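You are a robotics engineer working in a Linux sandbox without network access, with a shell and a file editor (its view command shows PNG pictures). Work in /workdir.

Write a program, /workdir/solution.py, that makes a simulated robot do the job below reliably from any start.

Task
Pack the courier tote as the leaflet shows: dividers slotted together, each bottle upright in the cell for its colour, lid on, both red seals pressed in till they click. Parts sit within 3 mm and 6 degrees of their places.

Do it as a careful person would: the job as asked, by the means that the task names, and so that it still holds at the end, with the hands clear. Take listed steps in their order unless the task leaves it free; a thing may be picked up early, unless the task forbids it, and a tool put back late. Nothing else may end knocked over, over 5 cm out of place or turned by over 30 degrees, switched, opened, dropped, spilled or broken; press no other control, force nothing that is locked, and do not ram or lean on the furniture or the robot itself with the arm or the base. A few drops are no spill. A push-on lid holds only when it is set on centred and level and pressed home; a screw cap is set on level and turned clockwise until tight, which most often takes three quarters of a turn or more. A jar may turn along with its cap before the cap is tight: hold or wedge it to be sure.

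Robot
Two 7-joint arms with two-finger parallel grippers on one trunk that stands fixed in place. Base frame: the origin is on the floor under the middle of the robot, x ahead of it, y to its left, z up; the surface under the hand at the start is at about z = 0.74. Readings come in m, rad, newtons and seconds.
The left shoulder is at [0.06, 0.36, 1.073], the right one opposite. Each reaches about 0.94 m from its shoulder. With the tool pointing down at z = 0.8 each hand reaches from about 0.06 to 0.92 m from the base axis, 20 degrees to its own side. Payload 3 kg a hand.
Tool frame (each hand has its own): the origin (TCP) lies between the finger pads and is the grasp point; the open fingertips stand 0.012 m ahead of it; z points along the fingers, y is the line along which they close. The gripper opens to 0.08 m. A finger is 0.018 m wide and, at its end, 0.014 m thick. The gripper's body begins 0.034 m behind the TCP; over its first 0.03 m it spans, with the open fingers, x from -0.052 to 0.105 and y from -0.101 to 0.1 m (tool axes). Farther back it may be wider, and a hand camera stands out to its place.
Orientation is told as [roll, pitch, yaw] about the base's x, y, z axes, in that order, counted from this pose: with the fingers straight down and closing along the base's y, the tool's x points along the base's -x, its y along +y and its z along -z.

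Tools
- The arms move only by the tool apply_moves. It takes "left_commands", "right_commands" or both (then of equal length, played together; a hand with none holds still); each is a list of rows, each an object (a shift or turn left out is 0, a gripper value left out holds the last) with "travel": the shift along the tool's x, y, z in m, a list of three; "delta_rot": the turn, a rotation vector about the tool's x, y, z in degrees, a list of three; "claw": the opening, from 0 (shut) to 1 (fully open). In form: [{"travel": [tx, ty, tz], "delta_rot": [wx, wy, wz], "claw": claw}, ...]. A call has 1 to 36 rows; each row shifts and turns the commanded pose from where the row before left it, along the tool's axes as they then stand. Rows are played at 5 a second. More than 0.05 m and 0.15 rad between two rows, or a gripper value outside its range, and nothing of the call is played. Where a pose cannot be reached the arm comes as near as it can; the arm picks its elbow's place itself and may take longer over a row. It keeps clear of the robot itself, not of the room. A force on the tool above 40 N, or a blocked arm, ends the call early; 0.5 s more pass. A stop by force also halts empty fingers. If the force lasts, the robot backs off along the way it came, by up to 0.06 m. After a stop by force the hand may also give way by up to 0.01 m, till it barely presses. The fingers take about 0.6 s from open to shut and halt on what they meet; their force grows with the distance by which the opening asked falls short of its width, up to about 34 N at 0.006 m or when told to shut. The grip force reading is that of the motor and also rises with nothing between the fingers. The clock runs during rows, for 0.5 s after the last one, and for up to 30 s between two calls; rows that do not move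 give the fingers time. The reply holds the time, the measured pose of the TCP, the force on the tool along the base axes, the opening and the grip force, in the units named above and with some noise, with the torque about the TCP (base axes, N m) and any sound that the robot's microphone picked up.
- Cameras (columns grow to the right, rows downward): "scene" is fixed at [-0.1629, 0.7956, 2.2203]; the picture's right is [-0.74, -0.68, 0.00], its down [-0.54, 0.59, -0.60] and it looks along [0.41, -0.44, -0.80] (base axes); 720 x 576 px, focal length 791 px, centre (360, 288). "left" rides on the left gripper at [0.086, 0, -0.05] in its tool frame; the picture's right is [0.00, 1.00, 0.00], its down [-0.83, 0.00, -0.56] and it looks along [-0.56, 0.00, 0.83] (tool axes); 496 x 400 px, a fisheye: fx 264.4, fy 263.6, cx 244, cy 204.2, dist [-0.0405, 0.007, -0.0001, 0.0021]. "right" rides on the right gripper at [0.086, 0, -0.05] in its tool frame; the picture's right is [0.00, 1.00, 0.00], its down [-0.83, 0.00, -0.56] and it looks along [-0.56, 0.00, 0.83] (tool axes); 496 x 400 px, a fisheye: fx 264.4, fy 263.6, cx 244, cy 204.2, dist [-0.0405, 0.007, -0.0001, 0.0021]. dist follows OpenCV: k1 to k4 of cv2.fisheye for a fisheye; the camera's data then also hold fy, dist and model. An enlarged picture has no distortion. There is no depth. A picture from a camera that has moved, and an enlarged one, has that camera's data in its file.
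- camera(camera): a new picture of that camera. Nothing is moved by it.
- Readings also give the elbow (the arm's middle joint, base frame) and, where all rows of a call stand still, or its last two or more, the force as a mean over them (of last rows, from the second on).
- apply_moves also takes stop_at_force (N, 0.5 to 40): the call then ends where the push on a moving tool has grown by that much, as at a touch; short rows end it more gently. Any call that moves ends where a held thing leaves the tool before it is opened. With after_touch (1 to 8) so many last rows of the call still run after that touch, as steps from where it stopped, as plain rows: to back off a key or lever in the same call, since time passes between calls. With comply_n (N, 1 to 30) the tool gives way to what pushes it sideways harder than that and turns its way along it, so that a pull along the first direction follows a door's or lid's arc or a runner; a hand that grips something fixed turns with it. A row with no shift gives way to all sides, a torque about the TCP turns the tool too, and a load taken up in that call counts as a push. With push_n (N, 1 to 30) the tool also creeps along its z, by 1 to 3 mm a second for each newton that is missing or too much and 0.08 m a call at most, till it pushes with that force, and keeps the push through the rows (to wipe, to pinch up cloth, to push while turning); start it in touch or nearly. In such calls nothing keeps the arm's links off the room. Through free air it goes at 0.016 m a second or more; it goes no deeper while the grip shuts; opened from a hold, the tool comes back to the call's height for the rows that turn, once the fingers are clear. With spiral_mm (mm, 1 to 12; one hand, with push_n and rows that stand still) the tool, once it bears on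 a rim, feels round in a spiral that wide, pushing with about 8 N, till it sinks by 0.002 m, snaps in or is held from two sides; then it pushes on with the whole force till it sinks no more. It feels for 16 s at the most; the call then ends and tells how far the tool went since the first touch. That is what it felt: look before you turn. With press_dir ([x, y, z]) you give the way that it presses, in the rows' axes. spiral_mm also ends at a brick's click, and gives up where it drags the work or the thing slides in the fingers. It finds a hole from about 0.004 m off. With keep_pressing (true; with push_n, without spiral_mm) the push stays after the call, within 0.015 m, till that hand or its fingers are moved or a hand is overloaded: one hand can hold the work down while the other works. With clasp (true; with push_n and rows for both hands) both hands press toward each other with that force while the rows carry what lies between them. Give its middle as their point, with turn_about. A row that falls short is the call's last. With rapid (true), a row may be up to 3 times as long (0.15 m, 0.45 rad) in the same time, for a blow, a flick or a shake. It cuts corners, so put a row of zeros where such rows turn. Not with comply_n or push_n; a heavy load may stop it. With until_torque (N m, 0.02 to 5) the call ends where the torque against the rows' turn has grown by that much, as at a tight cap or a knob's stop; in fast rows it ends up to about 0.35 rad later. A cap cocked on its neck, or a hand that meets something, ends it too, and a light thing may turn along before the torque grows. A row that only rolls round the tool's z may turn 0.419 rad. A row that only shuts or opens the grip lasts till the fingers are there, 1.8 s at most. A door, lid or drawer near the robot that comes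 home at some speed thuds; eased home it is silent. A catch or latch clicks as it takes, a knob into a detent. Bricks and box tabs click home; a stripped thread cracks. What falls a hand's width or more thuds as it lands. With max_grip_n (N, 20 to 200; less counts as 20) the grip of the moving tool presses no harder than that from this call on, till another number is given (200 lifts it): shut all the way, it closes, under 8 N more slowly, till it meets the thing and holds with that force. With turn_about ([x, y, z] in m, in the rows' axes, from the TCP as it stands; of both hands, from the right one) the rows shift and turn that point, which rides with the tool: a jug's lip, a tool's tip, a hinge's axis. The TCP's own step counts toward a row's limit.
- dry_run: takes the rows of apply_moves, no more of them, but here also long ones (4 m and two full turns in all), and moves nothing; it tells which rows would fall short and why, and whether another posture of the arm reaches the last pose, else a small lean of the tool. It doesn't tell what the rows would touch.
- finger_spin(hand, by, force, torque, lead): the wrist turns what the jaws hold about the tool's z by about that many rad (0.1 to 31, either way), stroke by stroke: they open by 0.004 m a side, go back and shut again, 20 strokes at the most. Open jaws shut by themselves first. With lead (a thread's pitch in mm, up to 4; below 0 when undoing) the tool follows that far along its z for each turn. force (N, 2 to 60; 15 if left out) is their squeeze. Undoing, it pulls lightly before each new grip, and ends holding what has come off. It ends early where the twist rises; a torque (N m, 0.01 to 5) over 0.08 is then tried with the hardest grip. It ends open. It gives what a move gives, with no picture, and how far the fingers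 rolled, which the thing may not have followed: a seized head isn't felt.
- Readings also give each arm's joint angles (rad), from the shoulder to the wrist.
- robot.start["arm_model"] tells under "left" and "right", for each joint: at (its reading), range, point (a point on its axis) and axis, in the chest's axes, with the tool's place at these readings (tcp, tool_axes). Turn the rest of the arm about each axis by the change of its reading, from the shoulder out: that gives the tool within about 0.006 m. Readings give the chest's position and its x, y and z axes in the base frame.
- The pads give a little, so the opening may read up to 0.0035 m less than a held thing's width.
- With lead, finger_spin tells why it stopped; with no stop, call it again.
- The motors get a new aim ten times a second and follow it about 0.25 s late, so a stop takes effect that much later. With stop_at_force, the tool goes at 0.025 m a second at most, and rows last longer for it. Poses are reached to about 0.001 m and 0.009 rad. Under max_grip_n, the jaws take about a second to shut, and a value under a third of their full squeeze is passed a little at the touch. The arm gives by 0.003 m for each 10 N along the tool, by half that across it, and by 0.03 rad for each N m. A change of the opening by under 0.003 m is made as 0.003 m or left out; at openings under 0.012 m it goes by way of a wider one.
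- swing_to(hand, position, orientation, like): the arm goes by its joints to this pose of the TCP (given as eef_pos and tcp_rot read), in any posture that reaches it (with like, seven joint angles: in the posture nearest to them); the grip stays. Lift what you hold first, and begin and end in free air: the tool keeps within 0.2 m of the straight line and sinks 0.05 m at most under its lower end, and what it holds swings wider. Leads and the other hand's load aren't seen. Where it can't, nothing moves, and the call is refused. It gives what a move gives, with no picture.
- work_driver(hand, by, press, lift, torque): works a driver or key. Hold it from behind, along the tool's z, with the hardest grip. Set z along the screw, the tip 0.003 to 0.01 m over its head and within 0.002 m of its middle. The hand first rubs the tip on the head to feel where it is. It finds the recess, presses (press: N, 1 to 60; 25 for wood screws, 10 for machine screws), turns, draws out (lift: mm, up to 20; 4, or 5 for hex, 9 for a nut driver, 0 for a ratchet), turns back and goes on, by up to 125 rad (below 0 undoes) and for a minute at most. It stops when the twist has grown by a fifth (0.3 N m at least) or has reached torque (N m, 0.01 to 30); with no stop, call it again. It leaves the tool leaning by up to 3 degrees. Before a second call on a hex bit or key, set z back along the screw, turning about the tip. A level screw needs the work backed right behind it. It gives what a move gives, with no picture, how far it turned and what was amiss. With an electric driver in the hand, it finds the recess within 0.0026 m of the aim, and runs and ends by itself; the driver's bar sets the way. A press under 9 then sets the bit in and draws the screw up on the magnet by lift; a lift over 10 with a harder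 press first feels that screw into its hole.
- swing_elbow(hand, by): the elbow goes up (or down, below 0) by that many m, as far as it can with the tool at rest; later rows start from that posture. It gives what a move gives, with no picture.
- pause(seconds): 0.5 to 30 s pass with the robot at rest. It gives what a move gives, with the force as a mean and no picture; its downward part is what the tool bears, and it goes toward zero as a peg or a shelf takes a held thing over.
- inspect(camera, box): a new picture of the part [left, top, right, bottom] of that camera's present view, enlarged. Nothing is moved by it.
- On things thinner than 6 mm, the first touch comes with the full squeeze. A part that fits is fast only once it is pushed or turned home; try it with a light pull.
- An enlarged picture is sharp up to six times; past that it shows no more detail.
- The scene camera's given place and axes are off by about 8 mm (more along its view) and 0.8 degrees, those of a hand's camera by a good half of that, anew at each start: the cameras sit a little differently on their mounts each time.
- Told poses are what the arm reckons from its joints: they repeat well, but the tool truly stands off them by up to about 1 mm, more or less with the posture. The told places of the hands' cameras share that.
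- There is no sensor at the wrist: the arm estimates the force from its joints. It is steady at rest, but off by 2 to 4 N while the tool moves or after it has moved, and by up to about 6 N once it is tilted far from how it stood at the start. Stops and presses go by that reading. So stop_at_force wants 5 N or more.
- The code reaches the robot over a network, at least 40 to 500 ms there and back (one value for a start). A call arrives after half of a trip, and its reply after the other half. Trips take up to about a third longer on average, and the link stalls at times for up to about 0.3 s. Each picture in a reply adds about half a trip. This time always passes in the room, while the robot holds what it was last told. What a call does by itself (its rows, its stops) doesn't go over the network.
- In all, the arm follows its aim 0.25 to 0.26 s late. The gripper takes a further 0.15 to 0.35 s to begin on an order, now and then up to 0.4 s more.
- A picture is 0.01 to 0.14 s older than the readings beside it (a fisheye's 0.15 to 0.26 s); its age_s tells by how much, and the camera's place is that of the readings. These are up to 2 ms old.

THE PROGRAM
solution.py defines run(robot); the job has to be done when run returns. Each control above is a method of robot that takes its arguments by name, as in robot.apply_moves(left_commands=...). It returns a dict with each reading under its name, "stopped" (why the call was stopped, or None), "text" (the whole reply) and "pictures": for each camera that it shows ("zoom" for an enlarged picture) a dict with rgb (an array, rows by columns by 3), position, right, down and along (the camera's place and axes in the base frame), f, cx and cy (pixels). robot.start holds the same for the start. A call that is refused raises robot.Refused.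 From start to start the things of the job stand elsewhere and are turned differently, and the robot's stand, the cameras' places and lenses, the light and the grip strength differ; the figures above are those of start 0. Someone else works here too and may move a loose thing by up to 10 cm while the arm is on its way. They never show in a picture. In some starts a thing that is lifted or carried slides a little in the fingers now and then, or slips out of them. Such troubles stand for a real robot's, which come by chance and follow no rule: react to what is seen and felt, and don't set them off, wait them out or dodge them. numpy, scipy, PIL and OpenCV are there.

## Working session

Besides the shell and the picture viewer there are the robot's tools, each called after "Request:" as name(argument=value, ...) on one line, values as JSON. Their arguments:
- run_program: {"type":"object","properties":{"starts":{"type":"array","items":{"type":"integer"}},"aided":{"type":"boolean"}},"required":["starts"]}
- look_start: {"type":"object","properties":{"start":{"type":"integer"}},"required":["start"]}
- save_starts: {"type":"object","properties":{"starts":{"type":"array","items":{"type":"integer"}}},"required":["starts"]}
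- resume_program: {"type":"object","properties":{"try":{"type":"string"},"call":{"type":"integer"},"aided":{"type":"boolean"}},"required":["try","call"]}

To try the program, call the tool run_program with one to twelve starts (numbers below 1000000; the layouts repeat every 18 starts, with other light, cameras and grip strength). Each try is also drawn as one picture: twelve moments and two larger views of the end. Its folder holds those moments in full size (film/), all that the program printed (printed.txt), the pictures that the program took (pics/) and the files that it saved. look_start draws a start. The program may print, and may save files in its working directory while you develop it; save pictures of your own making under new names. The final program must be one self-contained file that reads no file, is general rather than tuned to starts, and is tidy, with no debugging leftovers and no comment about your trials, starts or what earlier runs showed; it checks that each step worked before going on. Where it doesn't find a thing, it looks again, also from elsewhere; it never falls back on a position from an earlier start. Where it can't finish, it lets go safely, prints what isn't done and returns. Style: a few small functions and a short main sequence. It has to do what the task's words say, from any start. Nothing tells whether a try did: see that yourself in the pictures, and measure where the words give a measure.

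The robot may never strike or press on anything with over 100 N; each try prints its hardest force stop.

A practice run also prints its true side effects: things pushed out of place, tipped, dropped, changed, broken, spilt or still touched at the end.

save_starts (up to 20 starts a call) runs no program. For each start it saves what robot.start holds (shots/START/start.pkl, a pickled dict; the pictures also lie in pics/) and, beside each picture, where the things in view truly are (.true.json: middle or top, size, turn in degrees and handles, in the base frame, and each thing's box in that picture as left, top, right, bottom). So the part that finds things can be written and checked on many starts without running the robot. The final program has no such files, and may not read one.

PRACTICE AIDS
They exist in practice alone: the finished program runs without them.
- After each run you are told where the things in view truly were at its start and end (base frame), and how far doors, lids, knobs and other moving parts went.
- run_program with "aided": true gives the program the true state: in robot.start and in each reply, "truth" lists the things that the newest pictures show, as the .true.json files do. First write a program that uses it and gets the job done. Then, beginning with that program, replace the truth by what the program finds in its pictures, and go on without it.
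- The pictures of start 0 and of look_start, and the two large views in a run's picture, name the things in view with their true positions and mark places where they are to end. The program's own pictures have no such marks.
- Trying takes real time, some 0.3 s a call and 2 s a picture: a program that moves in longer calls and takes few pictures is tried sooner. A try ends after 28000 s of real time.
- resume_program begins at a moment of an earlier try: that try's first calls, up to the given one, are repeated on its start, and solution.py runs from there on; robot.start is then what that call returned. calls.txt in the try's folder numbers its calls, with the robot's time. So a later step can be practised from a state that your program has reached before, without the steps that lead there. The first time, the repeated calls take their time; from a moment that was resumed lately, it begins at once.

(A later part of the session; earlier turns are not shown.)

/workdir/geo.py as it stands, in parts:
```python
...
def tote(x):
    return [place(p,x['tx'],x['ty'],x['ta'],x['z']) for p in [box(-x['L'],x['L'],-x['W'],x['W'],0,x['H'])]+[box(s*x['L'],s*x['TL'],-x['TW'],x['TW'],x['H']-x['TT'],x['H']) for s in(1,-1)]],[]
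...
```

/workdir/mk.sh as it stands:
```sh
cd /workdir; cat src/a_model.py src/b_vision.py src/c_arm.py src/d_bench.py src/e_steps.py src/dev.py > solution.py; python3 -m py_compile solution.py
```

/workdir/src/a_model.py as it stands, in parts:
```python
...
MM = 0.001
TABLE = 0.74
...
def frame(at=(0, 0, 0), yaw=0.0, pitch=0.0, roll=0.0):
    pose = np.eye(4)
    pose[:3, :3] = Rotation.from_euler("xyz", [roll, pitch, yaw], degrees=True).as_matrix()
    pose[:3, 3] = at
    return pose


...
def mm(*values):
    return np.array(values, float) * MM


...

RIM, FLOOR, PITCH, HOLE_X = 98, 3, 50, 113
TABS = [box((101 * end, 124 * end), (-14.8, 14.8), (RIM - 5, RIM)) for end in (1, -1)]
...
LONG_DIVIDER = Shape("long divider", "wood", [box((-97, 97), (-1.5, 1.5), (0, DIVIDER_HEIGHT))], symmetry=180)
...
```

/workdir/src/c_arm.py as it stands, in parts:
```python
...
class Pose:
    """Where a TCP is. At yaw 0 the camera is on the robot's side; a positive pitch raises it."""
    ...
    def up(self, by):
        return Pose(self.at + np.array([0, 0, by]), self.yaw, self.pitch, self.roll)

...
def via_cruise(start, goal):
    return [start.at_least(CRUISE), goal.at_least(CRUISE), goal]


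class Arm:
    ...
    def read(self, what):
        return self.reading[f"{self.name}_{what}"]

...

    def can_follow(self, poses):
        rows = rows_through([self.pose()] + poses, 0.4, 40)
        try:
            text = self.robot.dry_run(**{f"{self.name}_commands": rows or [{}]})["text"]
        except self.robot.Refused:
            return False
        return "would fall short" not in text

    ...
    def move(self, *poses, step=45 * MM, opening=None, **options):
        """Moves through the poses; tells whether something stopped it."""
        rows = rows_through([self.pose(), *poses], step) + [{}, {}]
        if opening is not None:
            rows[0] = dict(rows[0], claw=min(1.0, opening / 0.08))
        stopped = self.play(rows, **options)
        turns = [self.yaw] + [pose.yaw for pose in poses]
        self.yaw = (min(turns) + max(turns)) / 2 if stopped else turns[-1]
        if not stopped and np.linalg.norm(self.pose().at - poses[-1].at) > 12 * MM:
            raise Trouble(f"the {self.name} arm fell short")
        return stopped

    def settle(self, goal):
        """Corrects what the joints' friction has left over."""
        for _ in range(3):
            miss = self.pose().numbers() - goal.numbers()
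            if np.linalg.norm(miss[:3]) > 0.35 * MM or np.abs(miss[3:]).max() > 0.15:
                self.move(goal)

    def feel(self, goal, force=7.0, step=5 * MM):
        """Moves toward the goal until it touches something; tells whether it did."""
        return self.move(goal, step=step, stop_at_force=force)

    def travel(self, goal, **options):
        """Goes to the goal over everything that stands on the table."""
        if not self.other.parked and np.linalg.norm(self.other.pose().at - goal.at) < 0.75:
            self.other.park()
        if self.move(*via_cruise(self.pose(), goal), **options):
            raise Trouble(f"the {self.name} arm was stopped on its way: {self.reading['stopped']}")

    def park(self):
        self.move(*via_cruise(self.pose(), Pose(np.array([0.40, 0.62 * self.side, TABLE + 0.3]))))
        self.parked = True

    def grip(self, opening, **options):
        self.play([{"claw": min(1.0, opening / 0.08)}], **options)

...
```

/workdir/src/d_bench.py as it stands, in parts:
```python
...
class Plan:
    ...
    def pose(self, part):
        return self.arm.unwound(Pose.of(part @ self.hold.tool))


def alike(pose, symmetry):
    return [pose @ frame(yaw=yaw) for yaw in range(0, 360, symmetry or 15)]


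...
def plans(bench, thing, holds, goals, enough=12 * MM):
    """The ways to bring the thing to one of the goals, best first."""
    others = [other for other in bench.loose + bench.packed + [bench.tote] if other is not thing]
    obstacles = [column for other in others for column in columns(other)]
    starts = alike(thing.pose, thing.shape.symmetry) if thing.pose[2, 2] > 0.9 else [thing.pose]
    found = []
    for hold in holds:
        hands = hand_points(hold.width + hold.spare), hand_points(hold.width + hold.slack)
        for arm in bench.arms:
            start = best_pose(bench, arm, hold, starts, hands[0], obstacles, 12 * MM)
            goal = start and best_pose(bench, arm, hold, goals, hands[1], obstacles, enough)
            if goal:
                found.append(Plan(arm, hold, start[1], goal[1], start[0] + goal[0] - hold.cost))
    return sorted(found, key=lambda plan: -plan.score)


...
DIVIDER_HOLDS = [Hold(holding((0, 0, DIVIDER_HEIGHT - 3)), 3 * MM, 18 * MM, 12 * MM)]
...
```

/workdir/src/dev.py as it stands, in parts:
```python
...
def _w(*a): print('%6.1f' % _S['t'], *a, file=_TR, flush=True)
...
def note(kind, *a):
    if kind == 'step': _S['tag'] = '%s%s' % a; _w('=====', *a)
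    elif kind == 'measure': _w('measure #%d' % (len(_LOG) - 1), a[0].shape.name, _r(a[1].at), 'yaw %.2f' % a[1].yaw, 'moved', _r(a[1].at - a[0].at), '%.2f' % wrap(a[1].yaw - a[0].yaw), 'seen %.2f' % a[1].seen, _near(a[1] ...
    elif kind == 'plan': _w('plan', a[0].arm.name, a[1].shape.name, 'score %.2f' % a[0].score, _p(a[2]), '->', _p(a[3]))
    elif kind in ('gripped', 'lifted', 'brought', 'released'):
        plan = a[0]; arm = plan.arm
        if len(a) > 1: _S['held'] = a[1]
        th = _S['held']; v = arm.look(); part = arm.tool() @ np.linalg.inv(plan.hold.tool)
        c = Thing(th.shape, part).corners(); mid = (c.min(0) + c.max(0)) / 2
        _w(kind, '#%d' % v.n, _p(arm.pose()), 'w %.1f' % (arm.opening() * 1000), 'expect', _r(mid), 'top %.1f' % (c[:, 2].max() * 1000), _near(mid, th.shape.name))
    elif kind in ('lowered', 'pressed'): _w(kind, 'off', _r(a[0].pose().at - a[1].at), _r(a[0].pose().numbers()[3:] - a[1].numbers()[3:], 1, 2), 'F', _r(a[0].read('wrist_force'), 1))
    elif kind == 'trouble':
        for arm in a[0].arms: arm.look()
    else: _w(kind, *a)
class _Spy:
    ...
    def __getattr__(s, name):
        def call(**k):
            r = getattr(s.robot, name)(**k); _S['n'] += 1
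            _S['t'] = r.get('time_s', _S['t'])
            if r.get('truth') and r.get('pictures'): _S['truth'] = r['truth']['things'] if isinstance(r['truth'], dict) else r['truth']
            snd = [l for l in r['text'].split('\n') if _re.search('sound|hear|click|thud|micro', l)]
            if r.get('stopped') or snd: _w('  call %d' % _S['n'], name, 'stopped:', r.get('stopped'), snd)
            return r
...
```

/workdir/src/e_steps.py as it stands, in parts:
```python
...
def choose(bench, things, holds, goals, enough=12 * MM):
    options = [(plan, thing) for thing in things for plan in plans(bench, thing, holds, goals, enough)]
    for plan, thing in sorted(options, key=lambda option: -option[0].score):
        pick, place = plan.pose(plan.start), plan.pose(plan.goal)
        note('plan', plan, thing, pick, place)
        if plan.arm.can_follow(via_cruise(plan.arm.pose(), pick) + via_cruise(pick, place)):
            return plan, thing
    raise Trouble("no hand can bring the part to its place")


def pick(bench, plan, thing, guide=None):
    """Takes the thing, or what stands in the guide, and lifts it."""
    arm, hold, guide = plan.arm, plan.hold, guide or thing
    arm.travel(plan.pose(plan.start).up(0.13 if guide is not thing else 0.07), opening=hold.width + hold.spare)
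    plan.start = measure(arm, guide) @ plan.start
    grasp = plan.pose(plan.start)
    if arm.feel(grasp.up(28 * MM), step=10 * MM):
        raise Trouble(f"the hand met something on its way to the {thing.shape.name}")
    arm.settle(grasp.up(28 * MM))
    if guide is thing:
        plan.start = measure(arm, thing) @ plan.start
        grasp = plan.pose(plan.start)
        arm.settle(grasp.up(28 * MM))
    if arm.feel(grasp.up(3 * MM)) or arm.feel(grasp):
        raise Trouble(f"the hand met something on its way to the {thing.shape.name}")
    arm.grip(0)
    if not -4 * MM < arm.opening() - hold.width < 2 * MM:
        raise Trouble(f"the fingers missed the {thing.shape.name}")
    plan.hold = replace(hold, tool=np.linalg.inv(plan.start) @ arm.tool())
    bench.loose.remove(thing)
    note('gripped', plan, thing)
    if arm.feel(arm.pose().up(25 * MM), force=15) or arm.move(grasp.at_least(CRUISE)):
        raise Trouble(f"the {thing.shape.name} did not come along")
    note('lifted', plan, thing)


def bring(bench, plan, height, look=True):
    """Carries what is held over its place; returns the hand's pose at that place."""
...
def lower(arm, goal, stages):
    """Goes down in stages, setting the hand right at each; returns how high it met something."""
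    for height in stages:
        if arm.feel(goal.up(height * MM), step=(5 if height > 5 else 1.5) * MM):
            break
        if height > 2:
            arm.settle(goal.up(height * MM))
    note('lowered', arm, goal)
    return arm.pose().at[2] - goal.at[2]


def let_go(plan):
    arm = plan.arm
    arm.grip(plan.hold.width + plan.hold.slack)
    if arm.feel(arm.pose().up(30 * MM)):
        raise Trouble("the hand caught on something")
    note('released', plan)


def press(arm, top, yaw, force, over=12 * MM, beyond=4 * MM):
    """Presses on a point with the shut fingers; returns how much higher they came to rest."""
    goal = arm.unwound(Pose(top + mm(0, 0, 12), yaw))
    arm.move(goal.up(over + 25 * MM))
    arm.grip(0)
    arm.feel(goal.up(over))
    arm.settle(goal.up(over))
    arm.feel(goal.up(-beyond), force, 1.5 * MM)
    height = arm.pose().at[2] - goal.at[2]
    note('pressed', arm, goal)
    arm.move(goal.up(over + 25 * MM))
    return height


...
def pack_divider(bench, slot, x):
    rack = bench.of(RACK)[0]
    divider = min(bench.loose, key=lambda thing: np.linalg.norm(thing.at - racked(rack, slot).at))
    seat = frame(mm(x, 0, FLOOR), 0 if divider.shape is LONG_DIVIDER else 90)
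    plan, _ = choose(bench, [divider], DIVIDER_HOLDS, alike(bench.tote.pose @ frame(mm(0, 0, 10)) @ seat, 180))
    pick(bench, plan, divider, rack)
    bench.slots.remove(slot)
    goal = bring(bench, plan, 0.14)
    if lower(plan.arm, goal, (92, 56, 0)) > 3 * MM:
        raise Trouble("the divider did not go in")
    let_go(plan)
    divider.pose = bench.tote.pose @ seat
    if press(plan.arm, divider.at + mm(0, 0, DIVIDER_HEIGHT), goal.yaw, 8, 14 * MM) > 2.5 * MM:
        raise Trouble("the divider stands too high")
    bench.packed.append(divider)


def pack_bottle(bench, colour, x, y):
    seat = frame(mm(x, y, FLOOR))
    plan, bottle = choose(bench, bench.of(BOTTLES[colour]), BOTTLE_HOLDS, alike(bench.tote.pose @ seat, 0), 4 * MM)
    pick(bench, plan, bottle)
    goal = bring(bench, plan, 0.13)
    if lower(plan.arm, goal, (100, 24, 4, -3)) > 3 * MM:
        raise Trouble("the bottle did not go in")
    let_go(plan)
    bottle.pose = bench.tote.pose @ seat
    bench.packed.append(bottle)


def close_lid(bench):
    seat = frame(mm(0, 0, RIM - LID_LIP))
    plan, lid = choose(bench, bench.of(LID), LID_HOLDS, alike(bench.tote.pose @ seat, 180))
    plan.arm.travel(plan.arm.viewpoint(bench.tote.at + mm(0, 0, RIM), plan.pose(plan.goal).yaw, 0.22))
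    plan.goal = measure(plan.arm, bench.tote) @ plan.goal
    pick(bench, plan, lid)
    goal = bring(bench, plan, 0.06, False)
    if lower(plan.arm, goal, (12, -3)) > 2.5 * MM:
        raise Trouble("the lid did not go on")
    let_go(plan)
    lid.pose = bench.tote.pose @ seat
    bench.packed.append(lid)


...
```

View /workdir/v/a.png

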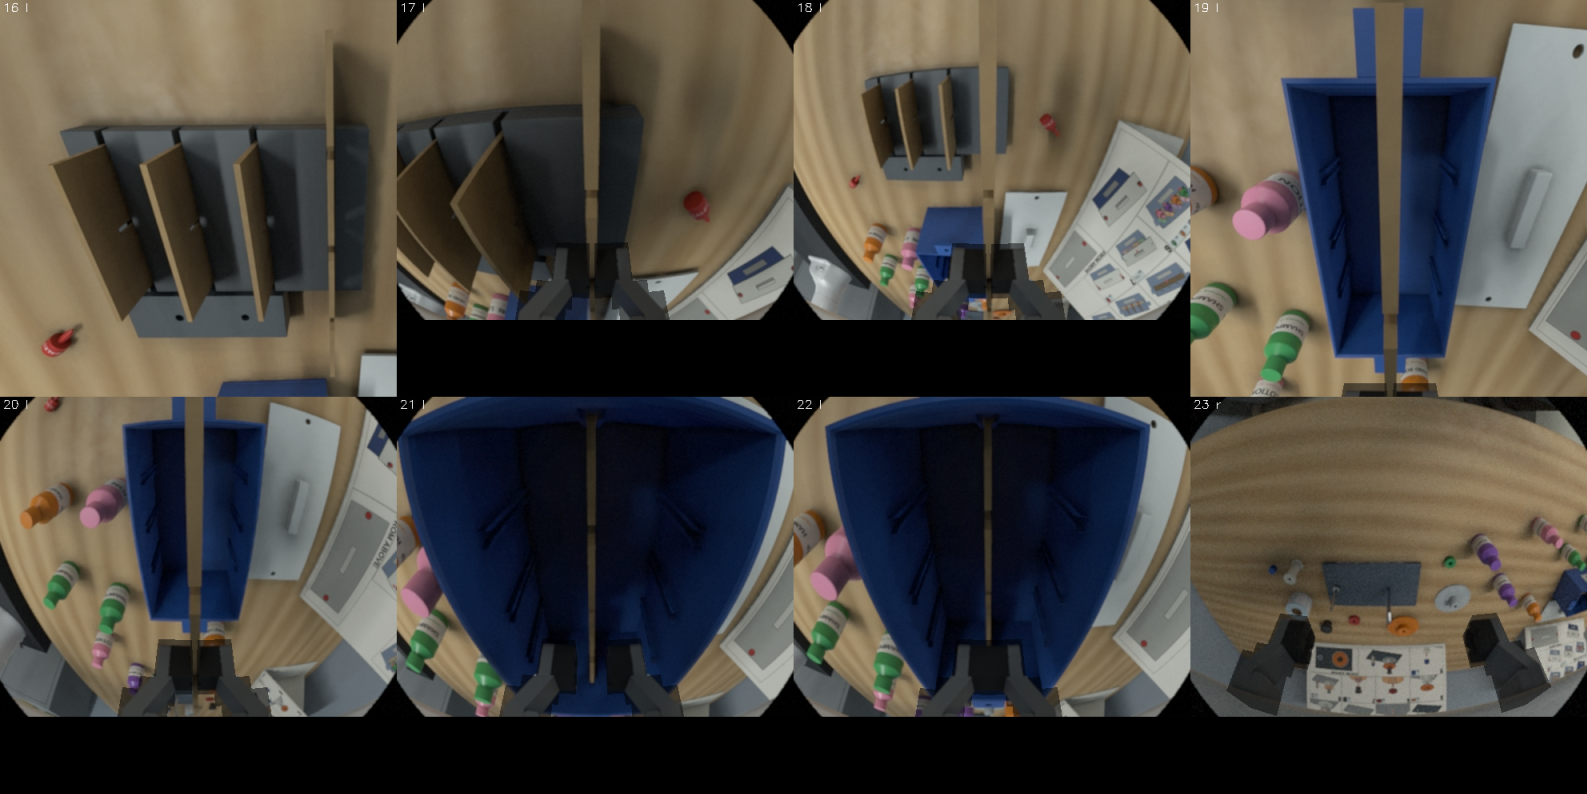

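```bash
cd /workdir; sed -i 's/RIM, FLOOR, PITCH, HOLE_X = 98, 3, 50, 113/RIM, FLOOR, PITCH, HOLE_X = 98, 4, 50, 113/' src/a_model.py
python3 - <<'E'
s=open('src/e_steps.py').read()
s=s.replace('''    plan, _ = choose(bench, [divider], DIVIDER_HOLDS, alike(bench.tote.pose @ frame(mm(0, 0, 10)) @ seat, 180))
''','''    short = 8 if divider.shape is LONG_DIVIDER else 17
    plan, _ = choose(bench, [divider], DIVIDER_HOLDS, alike(bench.tote.pose @ seat @ frame(mm(0, 0, short)), 180))
''').replace("(92, 56, 0)","(102 - short, 67 - short, 0)")
open('src/e_steps.py','w').write(s)
E
sh mk.sh
```

```text
(no output)
```

Request:
run_program(starts=[7,0,4], aided=true)

```text
start 7: the program ran to its end; ended at 405 s after 256 calls; force stops 0; side effects: none; picture: runs/008_start7/film.png
truly, at the start (base frame, m): courier tote middle [0.628, 0.002, 0.789], turned -86.0 degrees; long divider middle [0.675, 0.276, 0.775], turned -89.0 degrees; short divider middle [0.543, 0.273, 0.775], turned -89.0 degrees; short divider middle [0.587, 0.274, 0.775], turned -89.0 degrees; short divider middle [0.631, 0.275, 0.775], turned -89.0 degrees; green bottle middle [0.512, -0.15, 0.783], turned 91.0 degrees; green bottle middle [0.425, -0.113, 0.783], turned -95.0 degrees; orange bottle middle [0.678, -0.222, 0.783], turned -83.0 degrees; orange bottle middle [0.442, 0.018, 0.783], turned 90.0 degrees; purple bottle middle [0.603, -0.35, 0.783], turned 177.0 degrees; purple bottle middle [0.504, -0.433, 0.783], turned -103.0 degrees; pink bottle middle [0.453, -0.289, 0.783], turned -106.0 degrees; pink bottle middle [0.531, 0.018, 0.783], turned 3.0 degrees; tote lid middle [0.755, 0.02, 0.753], turned -90.0 degrees; red seal middle [0.757, 0.257, 0.748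], turned 134.0 degrees; red seal middle [0.444, 0.158, 0.748], turned -140.0 degrees
truly, at the end (base frame, m): courier tote middle [0.632, 0.001, 0.789], turned -87.0 degrees; long divider middle [0.632, 0.0, 0.774], turned -87.0 degrees; short divider middle [0.63, 0.051, 0.774], turned 3.0 degrees; short divider middle [0.632, 0.001, 0.774], turned 3.0 degrees; short divider middle [0.635, -0.049, 0.774], turned 3.0 degrees; green bottle middle [0.512, -0.15, 0.783], turned 91.0 degrees; green bottle middle [0.425, -0.113, 0.783], turned -95.0 degrees; orange bottle middle [0.678, -0.222, 0.783], turned -83.0 degrees; orange bottle middle [0.442, 0.018, 0.783], turned 90.0 degrees; purple bottle middle [0.603, -0.35, 0.783], turned 177.0 degrees; purple bottle middle [0.504, -0.433, 0.783], turned -103.0 degrees; pink bottle middle [0.453, -0.289, 0.783], turned -106.0 degrees; pink bottle middle [0.652, 0.076, 0.787], turned 7.0 degrees; tote lid middle [0.755, 0.02, 0.753], turned -90.0 degrees; red seal middle [0.757, 0.257, 0.748], turned 134.0 degrees; red seal middle [0.444, 0.158, 0.748], turned -140.0 degrees
pack_bottle ['purple', 25.0, -25.0] no hand can bring the part to its place
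sim 398 s, cpu 13 s, 256 calls, 49 views

start 0: the program ran to its end; ended at 608 s after 348 calls; force stops 0; side effects: none; picture: runs/008_start0/film.png
truly, at the start (base frame, m): courier tote middle [0.504, 0.057, 0.789], turned 124.0 degrees; long divider middle [0.7, 0.357, 0.775], turned -91.0 degrees; short divider middle [0.568, 0.359, 0.775], turned -91.0 degrees; short divider middle [0.612, 0.358, 0.775], turned -91.0 degrees; short divider middle [0.656, 0.358, 0.775], turned -91.0 degrees; green bottle middle [0.761, -0.162, 0.783], turned -43.0 degrees; green bottle middle [0.687, -0.119, 0.783], turned 79.0 degrees; orange bottle middle [0.46, -0.137, 0.783], turned 110.0 degrees; orange bottle middle [0.611, -0.15, 0.783], turned 118.0 degrees; purple bottle middle [0.537, -0.293, 0.783], turned 177.0 degrees; purple bottle middle [0.681, -0.052, 0.783], turned 117.0 degrees; pink bottle middle [0.645, -0.225, 0.783], turned 145.0 degrees; pink bottle middle [0.538, -0.195, 0.783], turned 147.0 degrees; tote lid middle [0.755, 0.12, 0.753], turned -90.0 degrees; red seal middle [0.742, 0.415, 0.748], turned -89.0 degrees; red seal middle [0.482, 0.365, 0.748], turned 134.0 degrees
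truly, at the end (base frame, m): courier tote middle [0.504, 0.059, 0.789], turned 124.0 degrees; long divider middle [0.504, 0.059, 0.774], turned -56.0 degrees; short divider middle [0.477, 0.101, 0.774], turned -146.0 degrees; short divider middle [0.504, 0.058, 0.774], turned -146.0 degrees; short divider middle [0.532, 0.018, 0.774], turned -146.0 degrees; green bottle middle [0.761, -0.162, 0.783], turned -43.0 degrees; green bottle middle [0.568, 0.011, 0.787], turned 98.0 degrees; orange bottle middle [0.538, 0.051, 0.787], turned 114.0 degrees; orange bottle middle [0.611, -0.15, 0.783], turned 118.0 degrees; purple bottle middle [0.537, -0.293, 0.783], turned 177.0 degrees; purple bottle middle [0.511, 0.093, 0.787], turned 121.0 degrees; pink bottle middle [0.645, -0.225, 0.783], turned 145.0 degrees; pink bottle middle [0.483, 0.134, 0.787], turned -164.0 degrees; tote lid middle [0.755, 0.12, 0.753], turned -90.0 degrees; red seal middle [0.742, 0.415, 0.748], turned -89.0 degrees; red seal middle [0.482, 0.365, 0.748], turned 134.0 degrees
pack_bottle ['green', 75.0, 25.0] no hand can bring the part to its place
sim 604 s, cpu 20 s, 348 calls, 70 views

start 4: the program ran to its end; ended at 457 s after 307 calls; force stops 0; side effects: none; picture: runs/008_start4/film.png
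truly, at the start (base frame, m): courier tote middle [0.535, -0.002, 0.789], turned 69.0 degrees; long divider middle [0.741, 0.245, 0.775], turned -90.0 degrees; short divider middle [0.609, 0.245, 0.775], turned -90.0 degrees; short divider middle [0.653, 0.245, 0.775], turned -90.0 degrees; short divider middle [0.697, 0.245, 0.775], turned -90.0 degrees; green bottle middle [0.722, -0.17, 0.783], turned -106.0 degrees; green bottle middle [0.788, -0.332, 0.783], turned 65.0 degrees; orange bottle middle [0.553, -0.352, 0.783], turned -172.0 degrees; orange bottle middle [0.775, -0.266, 0.783], turned -120.0 degrees; purple bottle middle [0.546, -0.445, 0.783], turned -22.0 degrees; purple bottle middle [0.594, -0.274, 0.783], turned -172.0 degrees; pink bottle middle [0.675, -0.399, 0.783], turned -44.0 degrees; pink bottle middle [0.603, -0.189, 0.783], turned -82.0 degrees; tote lid middle [0.826, -0.029, 0.753], turned -87.0 degrees; red seal middle [0.676, 0.346, 0.748], turned -40.0 degrees; red seal middle [0.68, -0.052, 0.748], turned 5.0 degrees
truly, at the end (base frame, m): courier tote middle [0.539, -0.002, 0.789], turned 68.0 degrees; long divider middle [0.539, -0.003, 0.774], turned -112.0 degrees; short divider middle [0.557, 0.044, 0.774], turned -21.0 degrees; short divider middle [0.539, -0.002, 0.774], turned -22.0 degrees; short divider middle [0.521, -0.049, 0.774], turned -22.0 degrees; green bottle middle [0.722, -0.17, 0.783], turned -106.0 degrees; green bottle middle [0.788, -0.332, 0.783], turned 65.0 degrees; orange bottle middle [0.553, -0.352, 0.783], turned -172.0 degrees; orange bottle middle [0.775, -0.266, 0.783], turned -120.0 degrees; purple bottle middle [0.546, -0.445, 0.783], turned -22.0 degrees; purple bottle middle [0.571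, 0.011, 0.787], turned -149.0 degrees; pink bottle middle [0.675, -0.399, 0.783], turned -44.0 degrees; pink bottle middle [0.588, 0.058, 0.787], turned -89.0 degrees; tote lid middle [0.826, -0.029, 0.753], turned -87.0 degrees; red seal middle [0.676, 0.346, 0.748], turned -40.0 degrees; red seal middle [0.68, -0.052, 0.748], turned 5.0 degrees
pack_bottle ['orange', -25.0, -25.0] no hand can bring the part to its place
sim 448 s, cpu 15 s, 307 calls, 56 views
```

```bash
cd /workdir; cut -c1-230 runs/008_start7/trace.txt | grep -v "call\|lifted" | tail -n +9
```

```text
 138.0 pressed off [0.2, 0.3, 0.2] [0.05, 0.29, 0.11] F [1.1, 1.2, 1.1]
 139.3 ===== pack_divider [22, -50]
 139.3 plan left short divider score 4.20 [631.8, 274.7, 802.0] y-88.8 p0.0 r0.0 -> [632.3, -48.1, 818.0] y4.0 p0.0 r0.0
 142.8 measure #22 rack [608.6, 274.3, 740.0] yaw 1.30 moved [-0.4, 0.0, 0.0] -0.07 seen 0.71 
 156.9 gripped #23 [632.1, 274.7, 802.7] y-88.9 p-0.1 r-0.5 w 2.7 expect [631.4, 274.7, 775.0] top 805.0 TRUE short divider [632.0, 275.0, 775.0] yaw -89.0 tilt 1 z [0.745, 0.805]
 165.2 measure #25 tote [629.9, 1.5, 740.0] yaw 93.84 moved [1.1, -0.2, 0.0] -0.11 seen 0.84 TRUE courier tote [629.0, 1.0, 789.0] yaw -86.0 tilt 0 z [0.74, 0.838]
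 165.2 brought #26 [633.6, -47.7, 958.2] y3.7 p-0.2 r-0.6 w 2.7 expect [633.6, -48.4, 930.5] top 960.5 TRUE short divider [634.0, -48.0, 931.0] yaw 4.0 tilt 1 z [0.9, 0.961]
 187.6 lowered off [0.4, 0.1, -0.4] [-0.04, -0.11, -0.11] F [2.2, 1.2, 2.0]
 191.4 released #27 [633.9, -47.8, 847.4] y3.7 p0.0 r-0.1 w 14.7 expect [633.9, -48.3, 819.7] top 849.8 TRUE short divider [634.0, -48.0, 774.0] yaw 4.0 tilt 0 z [0.744, 0.804]
 203.6 pressed off [0.9, -0.0, 0.2] [0.25, 0.11, 0.11] F [1.6, 1.5, 1.4]
 204.9 ===== pack_divider [-22, 0]
 204.9 plan left short divider score 4.27 [587.8, 273.8, 802.0] y-88.8 p0.0 r0.0 -> [629.9, 1.5, 818.0] y3.8 p0.0 r0.0
 209.4 measure #28 rack [610.2, 274.4, 740.0] yaw 1.39 moved [1.6, 0.1, 0.0] 0.09 seen 0.80 
 223.5 gripped #29 [589.0, 273.7, 802.0] y-89.0 p0.1 r-0.2 w 2.7 expect [589.4, 273.8, 775.0] top 805.0 TRUE short divider [589.0, 274.0, 775.0] yaw -89.0 tilt 1 z [0.745, 0.805]
 231.8 measure #31 tote [630.4, 1.6, 740.0] yaw 93.95 moved [0.5, 0.1, 0.0] 0.10 seen 0.96 TRUE courier tote [630.0, 1.0, 789.0] yaw -86.0 tilt 0 z [0.74, 0.838]
 231.8 brought #32 [630.5, 1.2, 958.9] y3.3 p0.2 r-0.4 w 2.7 expect [630.4, 1.5, 931.9] top 962.0 TRUE short divider [630.0, 1.0, 932.0] yaw 3.0 tilt 0 z [0.902, 0.962]
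 254.0 lowered off [-0.1, 0.4, 0.3] [0.07, 0.29, 0.34] F [1.6, 1.3, 0.3]
 257.9 released #33 [630.3, 1.4, 848.5] y3.7 p0.4 r0.1 w 14.7 expect [630.0, 2.0, 821.5] top 851.7 TRUE short divider [631.0, 2.0, 774.0] yaw 4.0 tilt 0 z [0.744, 0.804]
 269.7 pressed off [0.0, -0.8, 0.2] [0.02, -0.11, 0.23] F [1.2, 1.5, 1.5]
 271.0 ===== pack_divider [-66, 50]
 271.0 plan left short divider score 4.26 [543.8, 272.8, 802.0] y-88.8 p0.0 r0.0 -> [627.0, 51.5, 818.0] y3.9 p0.0 r0.0
 275.5 measure #34 rack [611.6, 274.3, 740.0] yaw 1.06 moved [1.4, -0.1, 0.0] -0.33 seen 0.81 
 289.9 gripped #35 [545.1, 273.0, 802.0] y-89.0 p0.0 r-0.1 w 2.7 expect [545.2, 273.2, 775.0] top 805.0 TRUE short divider [545.0, 273.0, 775.0] yaw -89.0 tilt 0 z [0.745, 0.805]
 298.2 measure #37 tote [630.8, 1.2, 740.0] yaw 93.94 moved [0.4, -0.3, 0.0] -0.00 seen 0.95 TRUE courier tote [630.0, 1.0, 789.0] yaw -86.0 tilt 0 z [0.74, 0.838]
 298.2 brought #38 [626.6, 51.3, 958.2] y3.9 p0.0 r0.0 w 2.7 expect [626.4, 51.4, 931.2] top 961.2 TRUE short divider [627.0, 51.0, 931.0] yaw 4.0 tilt 0 z [0.901, 0.961]
 320.5 lowered off [-0.7, -0.3, -0.8] [-0.29, 0.0, 0.17] F [0.9, 1.3, 1.4]
 324.3 released #39 [627.6, 50.5, 847.1] y3.8 p0.0 r0.1 w 14.7 expect [627.4, 50.6, 820.1] top 850.1 TRUE short divider [628.0, 51.0, 774.0] yaw 4.0 tilt 0 z [0.744, 0.804]
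 336.6 pressed off [0.5, -0.4, 0.2] [-0.0, -0.11, 0.17] F [1.0, 0.9, 1.0]
 337.9 ===== pack_bottle ['pink', 75.0, -25.0]
 337.9 plan right pink bottle score 3.28 [527.4, 16.7, 829.0] y30.0 p0.0 r0.0 -> [647.3, 74.0, 833.0] y48.9 p0.0 r0.0
 337.9 plan right pink bottle score 3.28 [449.0, -284.4, 829.0] y0.0 p0.0 r0.0 -> [647.3, 74.0, 833.0] y48.9 p0.0 r0.0
 337.9 plan left pink bottle score 3.26 [528.2, 15.7, 829.0] y-135.0 p0.0 r0.0 -> [647.3, 74.0, 833.0] y-131.1 p0.0 r0.0
 346.5 measure #40 pink bottle [532.1, 18.8, 740.0] yaw 0.00 moved [0.4, -0.4, 0.0] 0.00 seen 0.86 TRUE pink bottle [531.0, 18.0, 783.0] yaw 3.0 tilt 0 z [0.74, 0.827]
 353.5 measure #41 pink bottle [532.0, 19.0, 740.0] yaw 0.00 moved [-0.1, 0.1, 0.0] 0.00 seen 0.84 TRUE pink bottle [531.0, 18.0, 783.0] yaw 3.0 tilt 0 z [0.74, 0.827]
 362.2 gripped #42 [528.3, 15.0, 829.4] y-134.7 p0.2 r0.0 w 21.0 expect [532.0, 19.0, 804.0] top 827.0 TRUE pink bottle [531.0, 18.0, 784.0] yaw 3.0 tilt 0 z [0.74, 0.827]
 368.6 measure #44 tote [631.2, 0.9, 740.0] yaw 93.81 moved [0.4, -0.3, 0.0] -0.13 seen 0.78 TRUE courier tote [631.0, 1.0, 789.0] yaw -86.0 tilt 0 z [0.74, 0.838]
 368.6 brought #45 [647.5, 73.9, 963.5] y-130.8 p0.2 r0.0 w 21.0 expect [650.9, 78.1, 938.1] top 961.1 TRUE pink bottle [650.0, 77.0, 918.0] yaw 7.0 tilt 0 z [0.874, 0.962]
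 393.6 lowered off [0.3, -1.0, 0.0] [0.08, 0.06, -0.23] F [1.1, 0.9, 1.2]
 397.5 released #46 [647.7, 72.3, 862.8] y-130.8 p0.3 r-0.2 w 24.0 expect [651.1, 76.6, 837.4] top 860.5 TRUE pink bottle [652.0, 76.0, 787.0] yaw 7.0 tilt 0 z [0.744, 0.831]
 397.5 ===== pack_bottle ['purple', 25.0, -25.0]
 397.5 plan right purple bottle score 4.28 [603.0, -347.7, 829.0] y0.0 p0.0 r0.0 -> [654.5, 27.6, 833.0] y18.8 p0.0 r0.0
 397.5 plan right purple bottle score 4.28 [504.3, -428.5, 829.0] y0.0 p0.0 r0.0 -> [654.5, 27.6, 833.0] y18.8 p0.0 r0.0
 397.5 plan right purple bottle score 3.99 [598.0, -347.7, 829.0] y-0.0 p0.0 r0.0 -> [649.7, 25.9, 833.0] y18.8 p0.0 r0.0
 397.5 plan right purple bottle score 3.99 [499.3, -428.5, 829.0] y0.0 p0.0 r0.0 -> [649.7, 25.9, 833.0] y18.8 p0.0 r0.0
 397.5 plan right purple bottle score 3.89 [608.0, -347.7, 829.0] y-0.0 p0.0 r0.0 -> [659.5, 27.9, 833.0] y3.8 p0.0 r0.0
 397.5 plan right purple bottle score 3.89 [509.3, -428.5, 829.0] y-0.0 p0.0 r0.0 -> [659.5, 27.9, 833.0] y3.8 p0.0 r0.0
 397.5 plan right purple bottle score 3.77 [601.6, -347.7, 828.9] y-0.0 p-10.0 r0.0 -> [653.2, 27.1, 832.9] y18.8 p-10.0 r-0.0
 397.5 plan right purple bottle score 3.77 [502.9, -428.5, 828.9] y0.0 p-10.0 r0.0 -> [653.2, 27.1, 832.9] y18.8 p-10.0 r-0.0
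 397.5 plan right purple bottle score 3.74 [604.4, -347.7, 828.9] y-0.0 p10.0 r0.0 -> [655.9, 27.6, 832.9] y3.8 p10.0 r0.0
 397.5 plan right purple bottle score 3.74 [505.7, -428.5, 828.9] y-0.0 p10.0 r0.0 -> [655.9, 27.6, 832.9] y3.8 p10.0 r0.0
 397.5 plan right purple bottle score 3.49 [596.7, -347.7, 828.0] y0.0 p-10.0 r0.0 -> [648.5, 25.5, 832.0] y18.8 p-10.0 r-0.0
 397.5 plan right purple bottle score 3.49 [498.0, -428.5, 828.0] y0.0 p-10.0 r0.0 -> [648.5, 25.5, 832.0] y18.8 p-10.0 r-0.0
 397.5 plan right purple bottle score 3.47 [599.4, -347.7, 829.7] y-0.0 p10.0 r0.0 -> [651.1, 26.4, 833.7] y18.8 p10.0 r0.0
 397.5 plan right purple bottle score 3.47 [500.8, -428.5, 829.7] y-0.0 p10.0 r0.0 -> [651.1, 26.4, 833.7] y18.8 p10.0 r0.0
 397.5 plan right purple bottle score 3.39 [606.5, -347.7, 829.7] y-0.0 p-10.0 r0.0 -> [658.0, 27.8, 833.7] y3.8 p-10.0 r0.0
 397.5 plan right purple bottle score 3.39 [507.8, -428.5, 829.7] y-0.0 p-10.0 r0.0 -> [658.0, 27.8, 833.7] y3.8 p-10.0 r0.0
 397.5 plan right purple bottle score 3.37 [600.5, -347.7, 828.6] y0.0 p-18.0 r0.0 -> [652.1, 26.8, 832.6] y18.8 p-18.0 r0.0
 397.5 plan right purple bottle score 3.37 [501.8, -428.5, 828.6] y0.0 p-18.0 r0.0 -> [652.1, 26.8, 832.6] y18.8 p-18.0 r0.0
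 397.5 plan right purple bottle score 3.35 [609.3, -347.7, 828.0] y-0.0 p10.0 r0.0 -> [648.8, 30.3, 832.0] y153.8 p10.0 r0.0
 397.5 plan right purple bottle score 3.35 [510.6, -428.5, 828.0] y0.0 p10.0 r0.0 -> [648.8, 30.3, 832.0] y153.8 p10.0 r0.0
 397.5 plan right purple bottle score 3.12 [605.7, -347.7, 828.5] y0.0 p20.0 r0.0 -> [651.8, 28.1, 832.5] y168.8 p20.0 r0.0
 397.5 plan right purple bottle score 3.12 [507.0, -428.5, 828.5] y0.0 p20.0 r0.0 -> [651.8, 28.1, 832.5] y168.8 p20.0 r0.0
 397.5 plan right purple bottle score 3.08 [595.8, -347.7, 827.1] y0.0 p-18.0 r0.0 -> [647.6, 25.2, 831.1] y18.8 p-18.0 r0.0
 397.5 plan right purple bottle score 3.08 [497.1, -428.5, 827.1] y-0.0 p-18.0 r0.0 -> [647.6, 25.2, 831.1] y18.8 p-18.0 r0.0
 397.5 plan right purple bottle score 2.99 [605.3, -347.7, 830.2] y-0.0 p-18.0 r0.0 -> [656.8, 27.7, 834.2] y3.8 p-18.0 r0.0
 397.5 plan right purple bottle score 2.99 [506.6, -428.5, 830.2] y-0.0 p-18.0 r0.0 -> [656.8, 27.7, 834.2] y3.8 p-18.0 r0.0
 397.5 plan right purple bottle score 2.85 [610.4, -347.7, 826.8] y-0.0 p20.0 r0.0 -> [647.8, 30.8, 830.8] y153.8 p20.0 r0.0
 397.5 plan right purple bottle score 2.85 [511.7, -428.5, 826.8] y-0.0 p20.0 r0.0 -> [647.8, 30.8, 830.8] y153.8 p20.0 r0.0
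 397.5 plan right purple bottle score 2.73 [601.0, -347.7, 830.2] y-0.0 p20.0 r0.0 -> [656.4, 27.7, 834.2] y183.8 p20.0 r0.0
 397.5 plan right purple bottle score 2.73 [502.3, -428.5, 830.2] y-0.0 p20.0 r0.0 -> [656.4, 27.7, 834.2] y183.8 p20.0 r0.0
```

```bash
cd /workdir; python3 - <<'E'
s=open('src/c_arm.py').read()
a=s.index('    def settle(self'); b=s.index('    def feel(self')
s=s[:a]+s[b:]
s=s.replace('''        if not self.other.parked and np.linalg.norm(self.other.pose().at - goal.at) < 0.75:
            self.other.park()
        if self.move''','''        self.other.park()
        if self.move''')
s=s.replace('''        self.move(*via_cruise(self.pose(), Pose(np.array([0.40, 0.62 * self.side, TABLE + 0.3]))))
        self.parked = True''','''        if not self.parked:
            self.move(*via_cruise(self.pose(), Pose(np.array([0.40, 0.6 * self.side, TABLE + 0.3]))))
        self.parked = True''')
s=s.replace('''    def can_follow(self, poses):
''','''    def can_follow(self, poses):
        self.other.park()
''')
s=s.replace("step) + [{}, {}]","step) + [{}]")
open('src/c_arm.py','w').write(s)
s=open('src/d_bench.py').read()
s=s.replace("start[0] + goal[0] - hold.cost))","start[0] + goal[0] - hold.cost - 0.3 * arm.parked))")
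open('src/d_bench.py','w').write(s)
s=open('src/e_steps.py').read()
s=s.replace('''    arm.settle(grasp.up(28 * MM))
    if guide is thing:''','''    if guide is thing:''').replace('''        arm.settle(grasp.up(28 * MM))
    if arm.feel(grasp.up(3 * MM)) or''','''    if arm.feel(grasp.up(8 * MM)) or''')
s=s.replace('''        if height > 2:
            arm.settle(goal.up(height * MM))
''','')
s=s.replace('''    arm.move(goal.up(over + 25 * MM))
    arm.grip(0)
    arm.feel(goal.up(over))
    arm.settle(goal.up(over))
''','''    arm.grip(0)
    arm.move(goal.up(over + 15 * MM))
    arm.feel(goal.up(over))
''').replace('''    arm.move(goal.up(over + 25 * MM))
    return''','''    return''')
s=s.replace("(102 - short, 67 - short, 0)","(102 - short, 82 - short, 67 - short, 6, 0)").replace("goal.yaw, 8, 14 * MM)","goal.yaw, 8, 5 * MM)")
s=s.replace("goal = bring(bench, plan, 0.14)","goal = bring(bench, plan, 0.125)").replace("goal = bring(bench, plan, 0.13)","goal = bring(bench, plan, 0.115)")
s=s.replace("(100, 24, 4, -3)","(100, 65, 26, 12, 3, -3)").replace("(5 if height > 5 else 1.5)","(5 if height > 2 else 1.5)")
s=s.replace("(12, -3)","(25, 10, 3, -3)").replace("(16, 0)","(26, 15, 0)")
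s=s.replace("arm.feel(arm.pose().up(30 * MM))","arm.feel(arm.pose().up(22 * MM))").replace("arm.feel(arm.pose().up(25 * MM), force=15)","arm.feel(arm.pose().up(18 * MM), force=15)")
s=s.replace("sorted(options, key=lambda option: -option[0].score):","sorted(options, key=lambda option: -option[0].score)[:8]:")
open('src/e_steps.py','w').write(s)
s=open('src/dev.py').read()
s=s.replace("'stopped:', r.get('stopped'), snd","'stopped:', str(r.get('stopped'))[:110], snd")
s=s.replace("_w('=====', *a)","_w('===== call', _S['n'], *a)")
open('src/dev.py','w').write(s)
E
sh mk.sh
```

```text
(no output)
```

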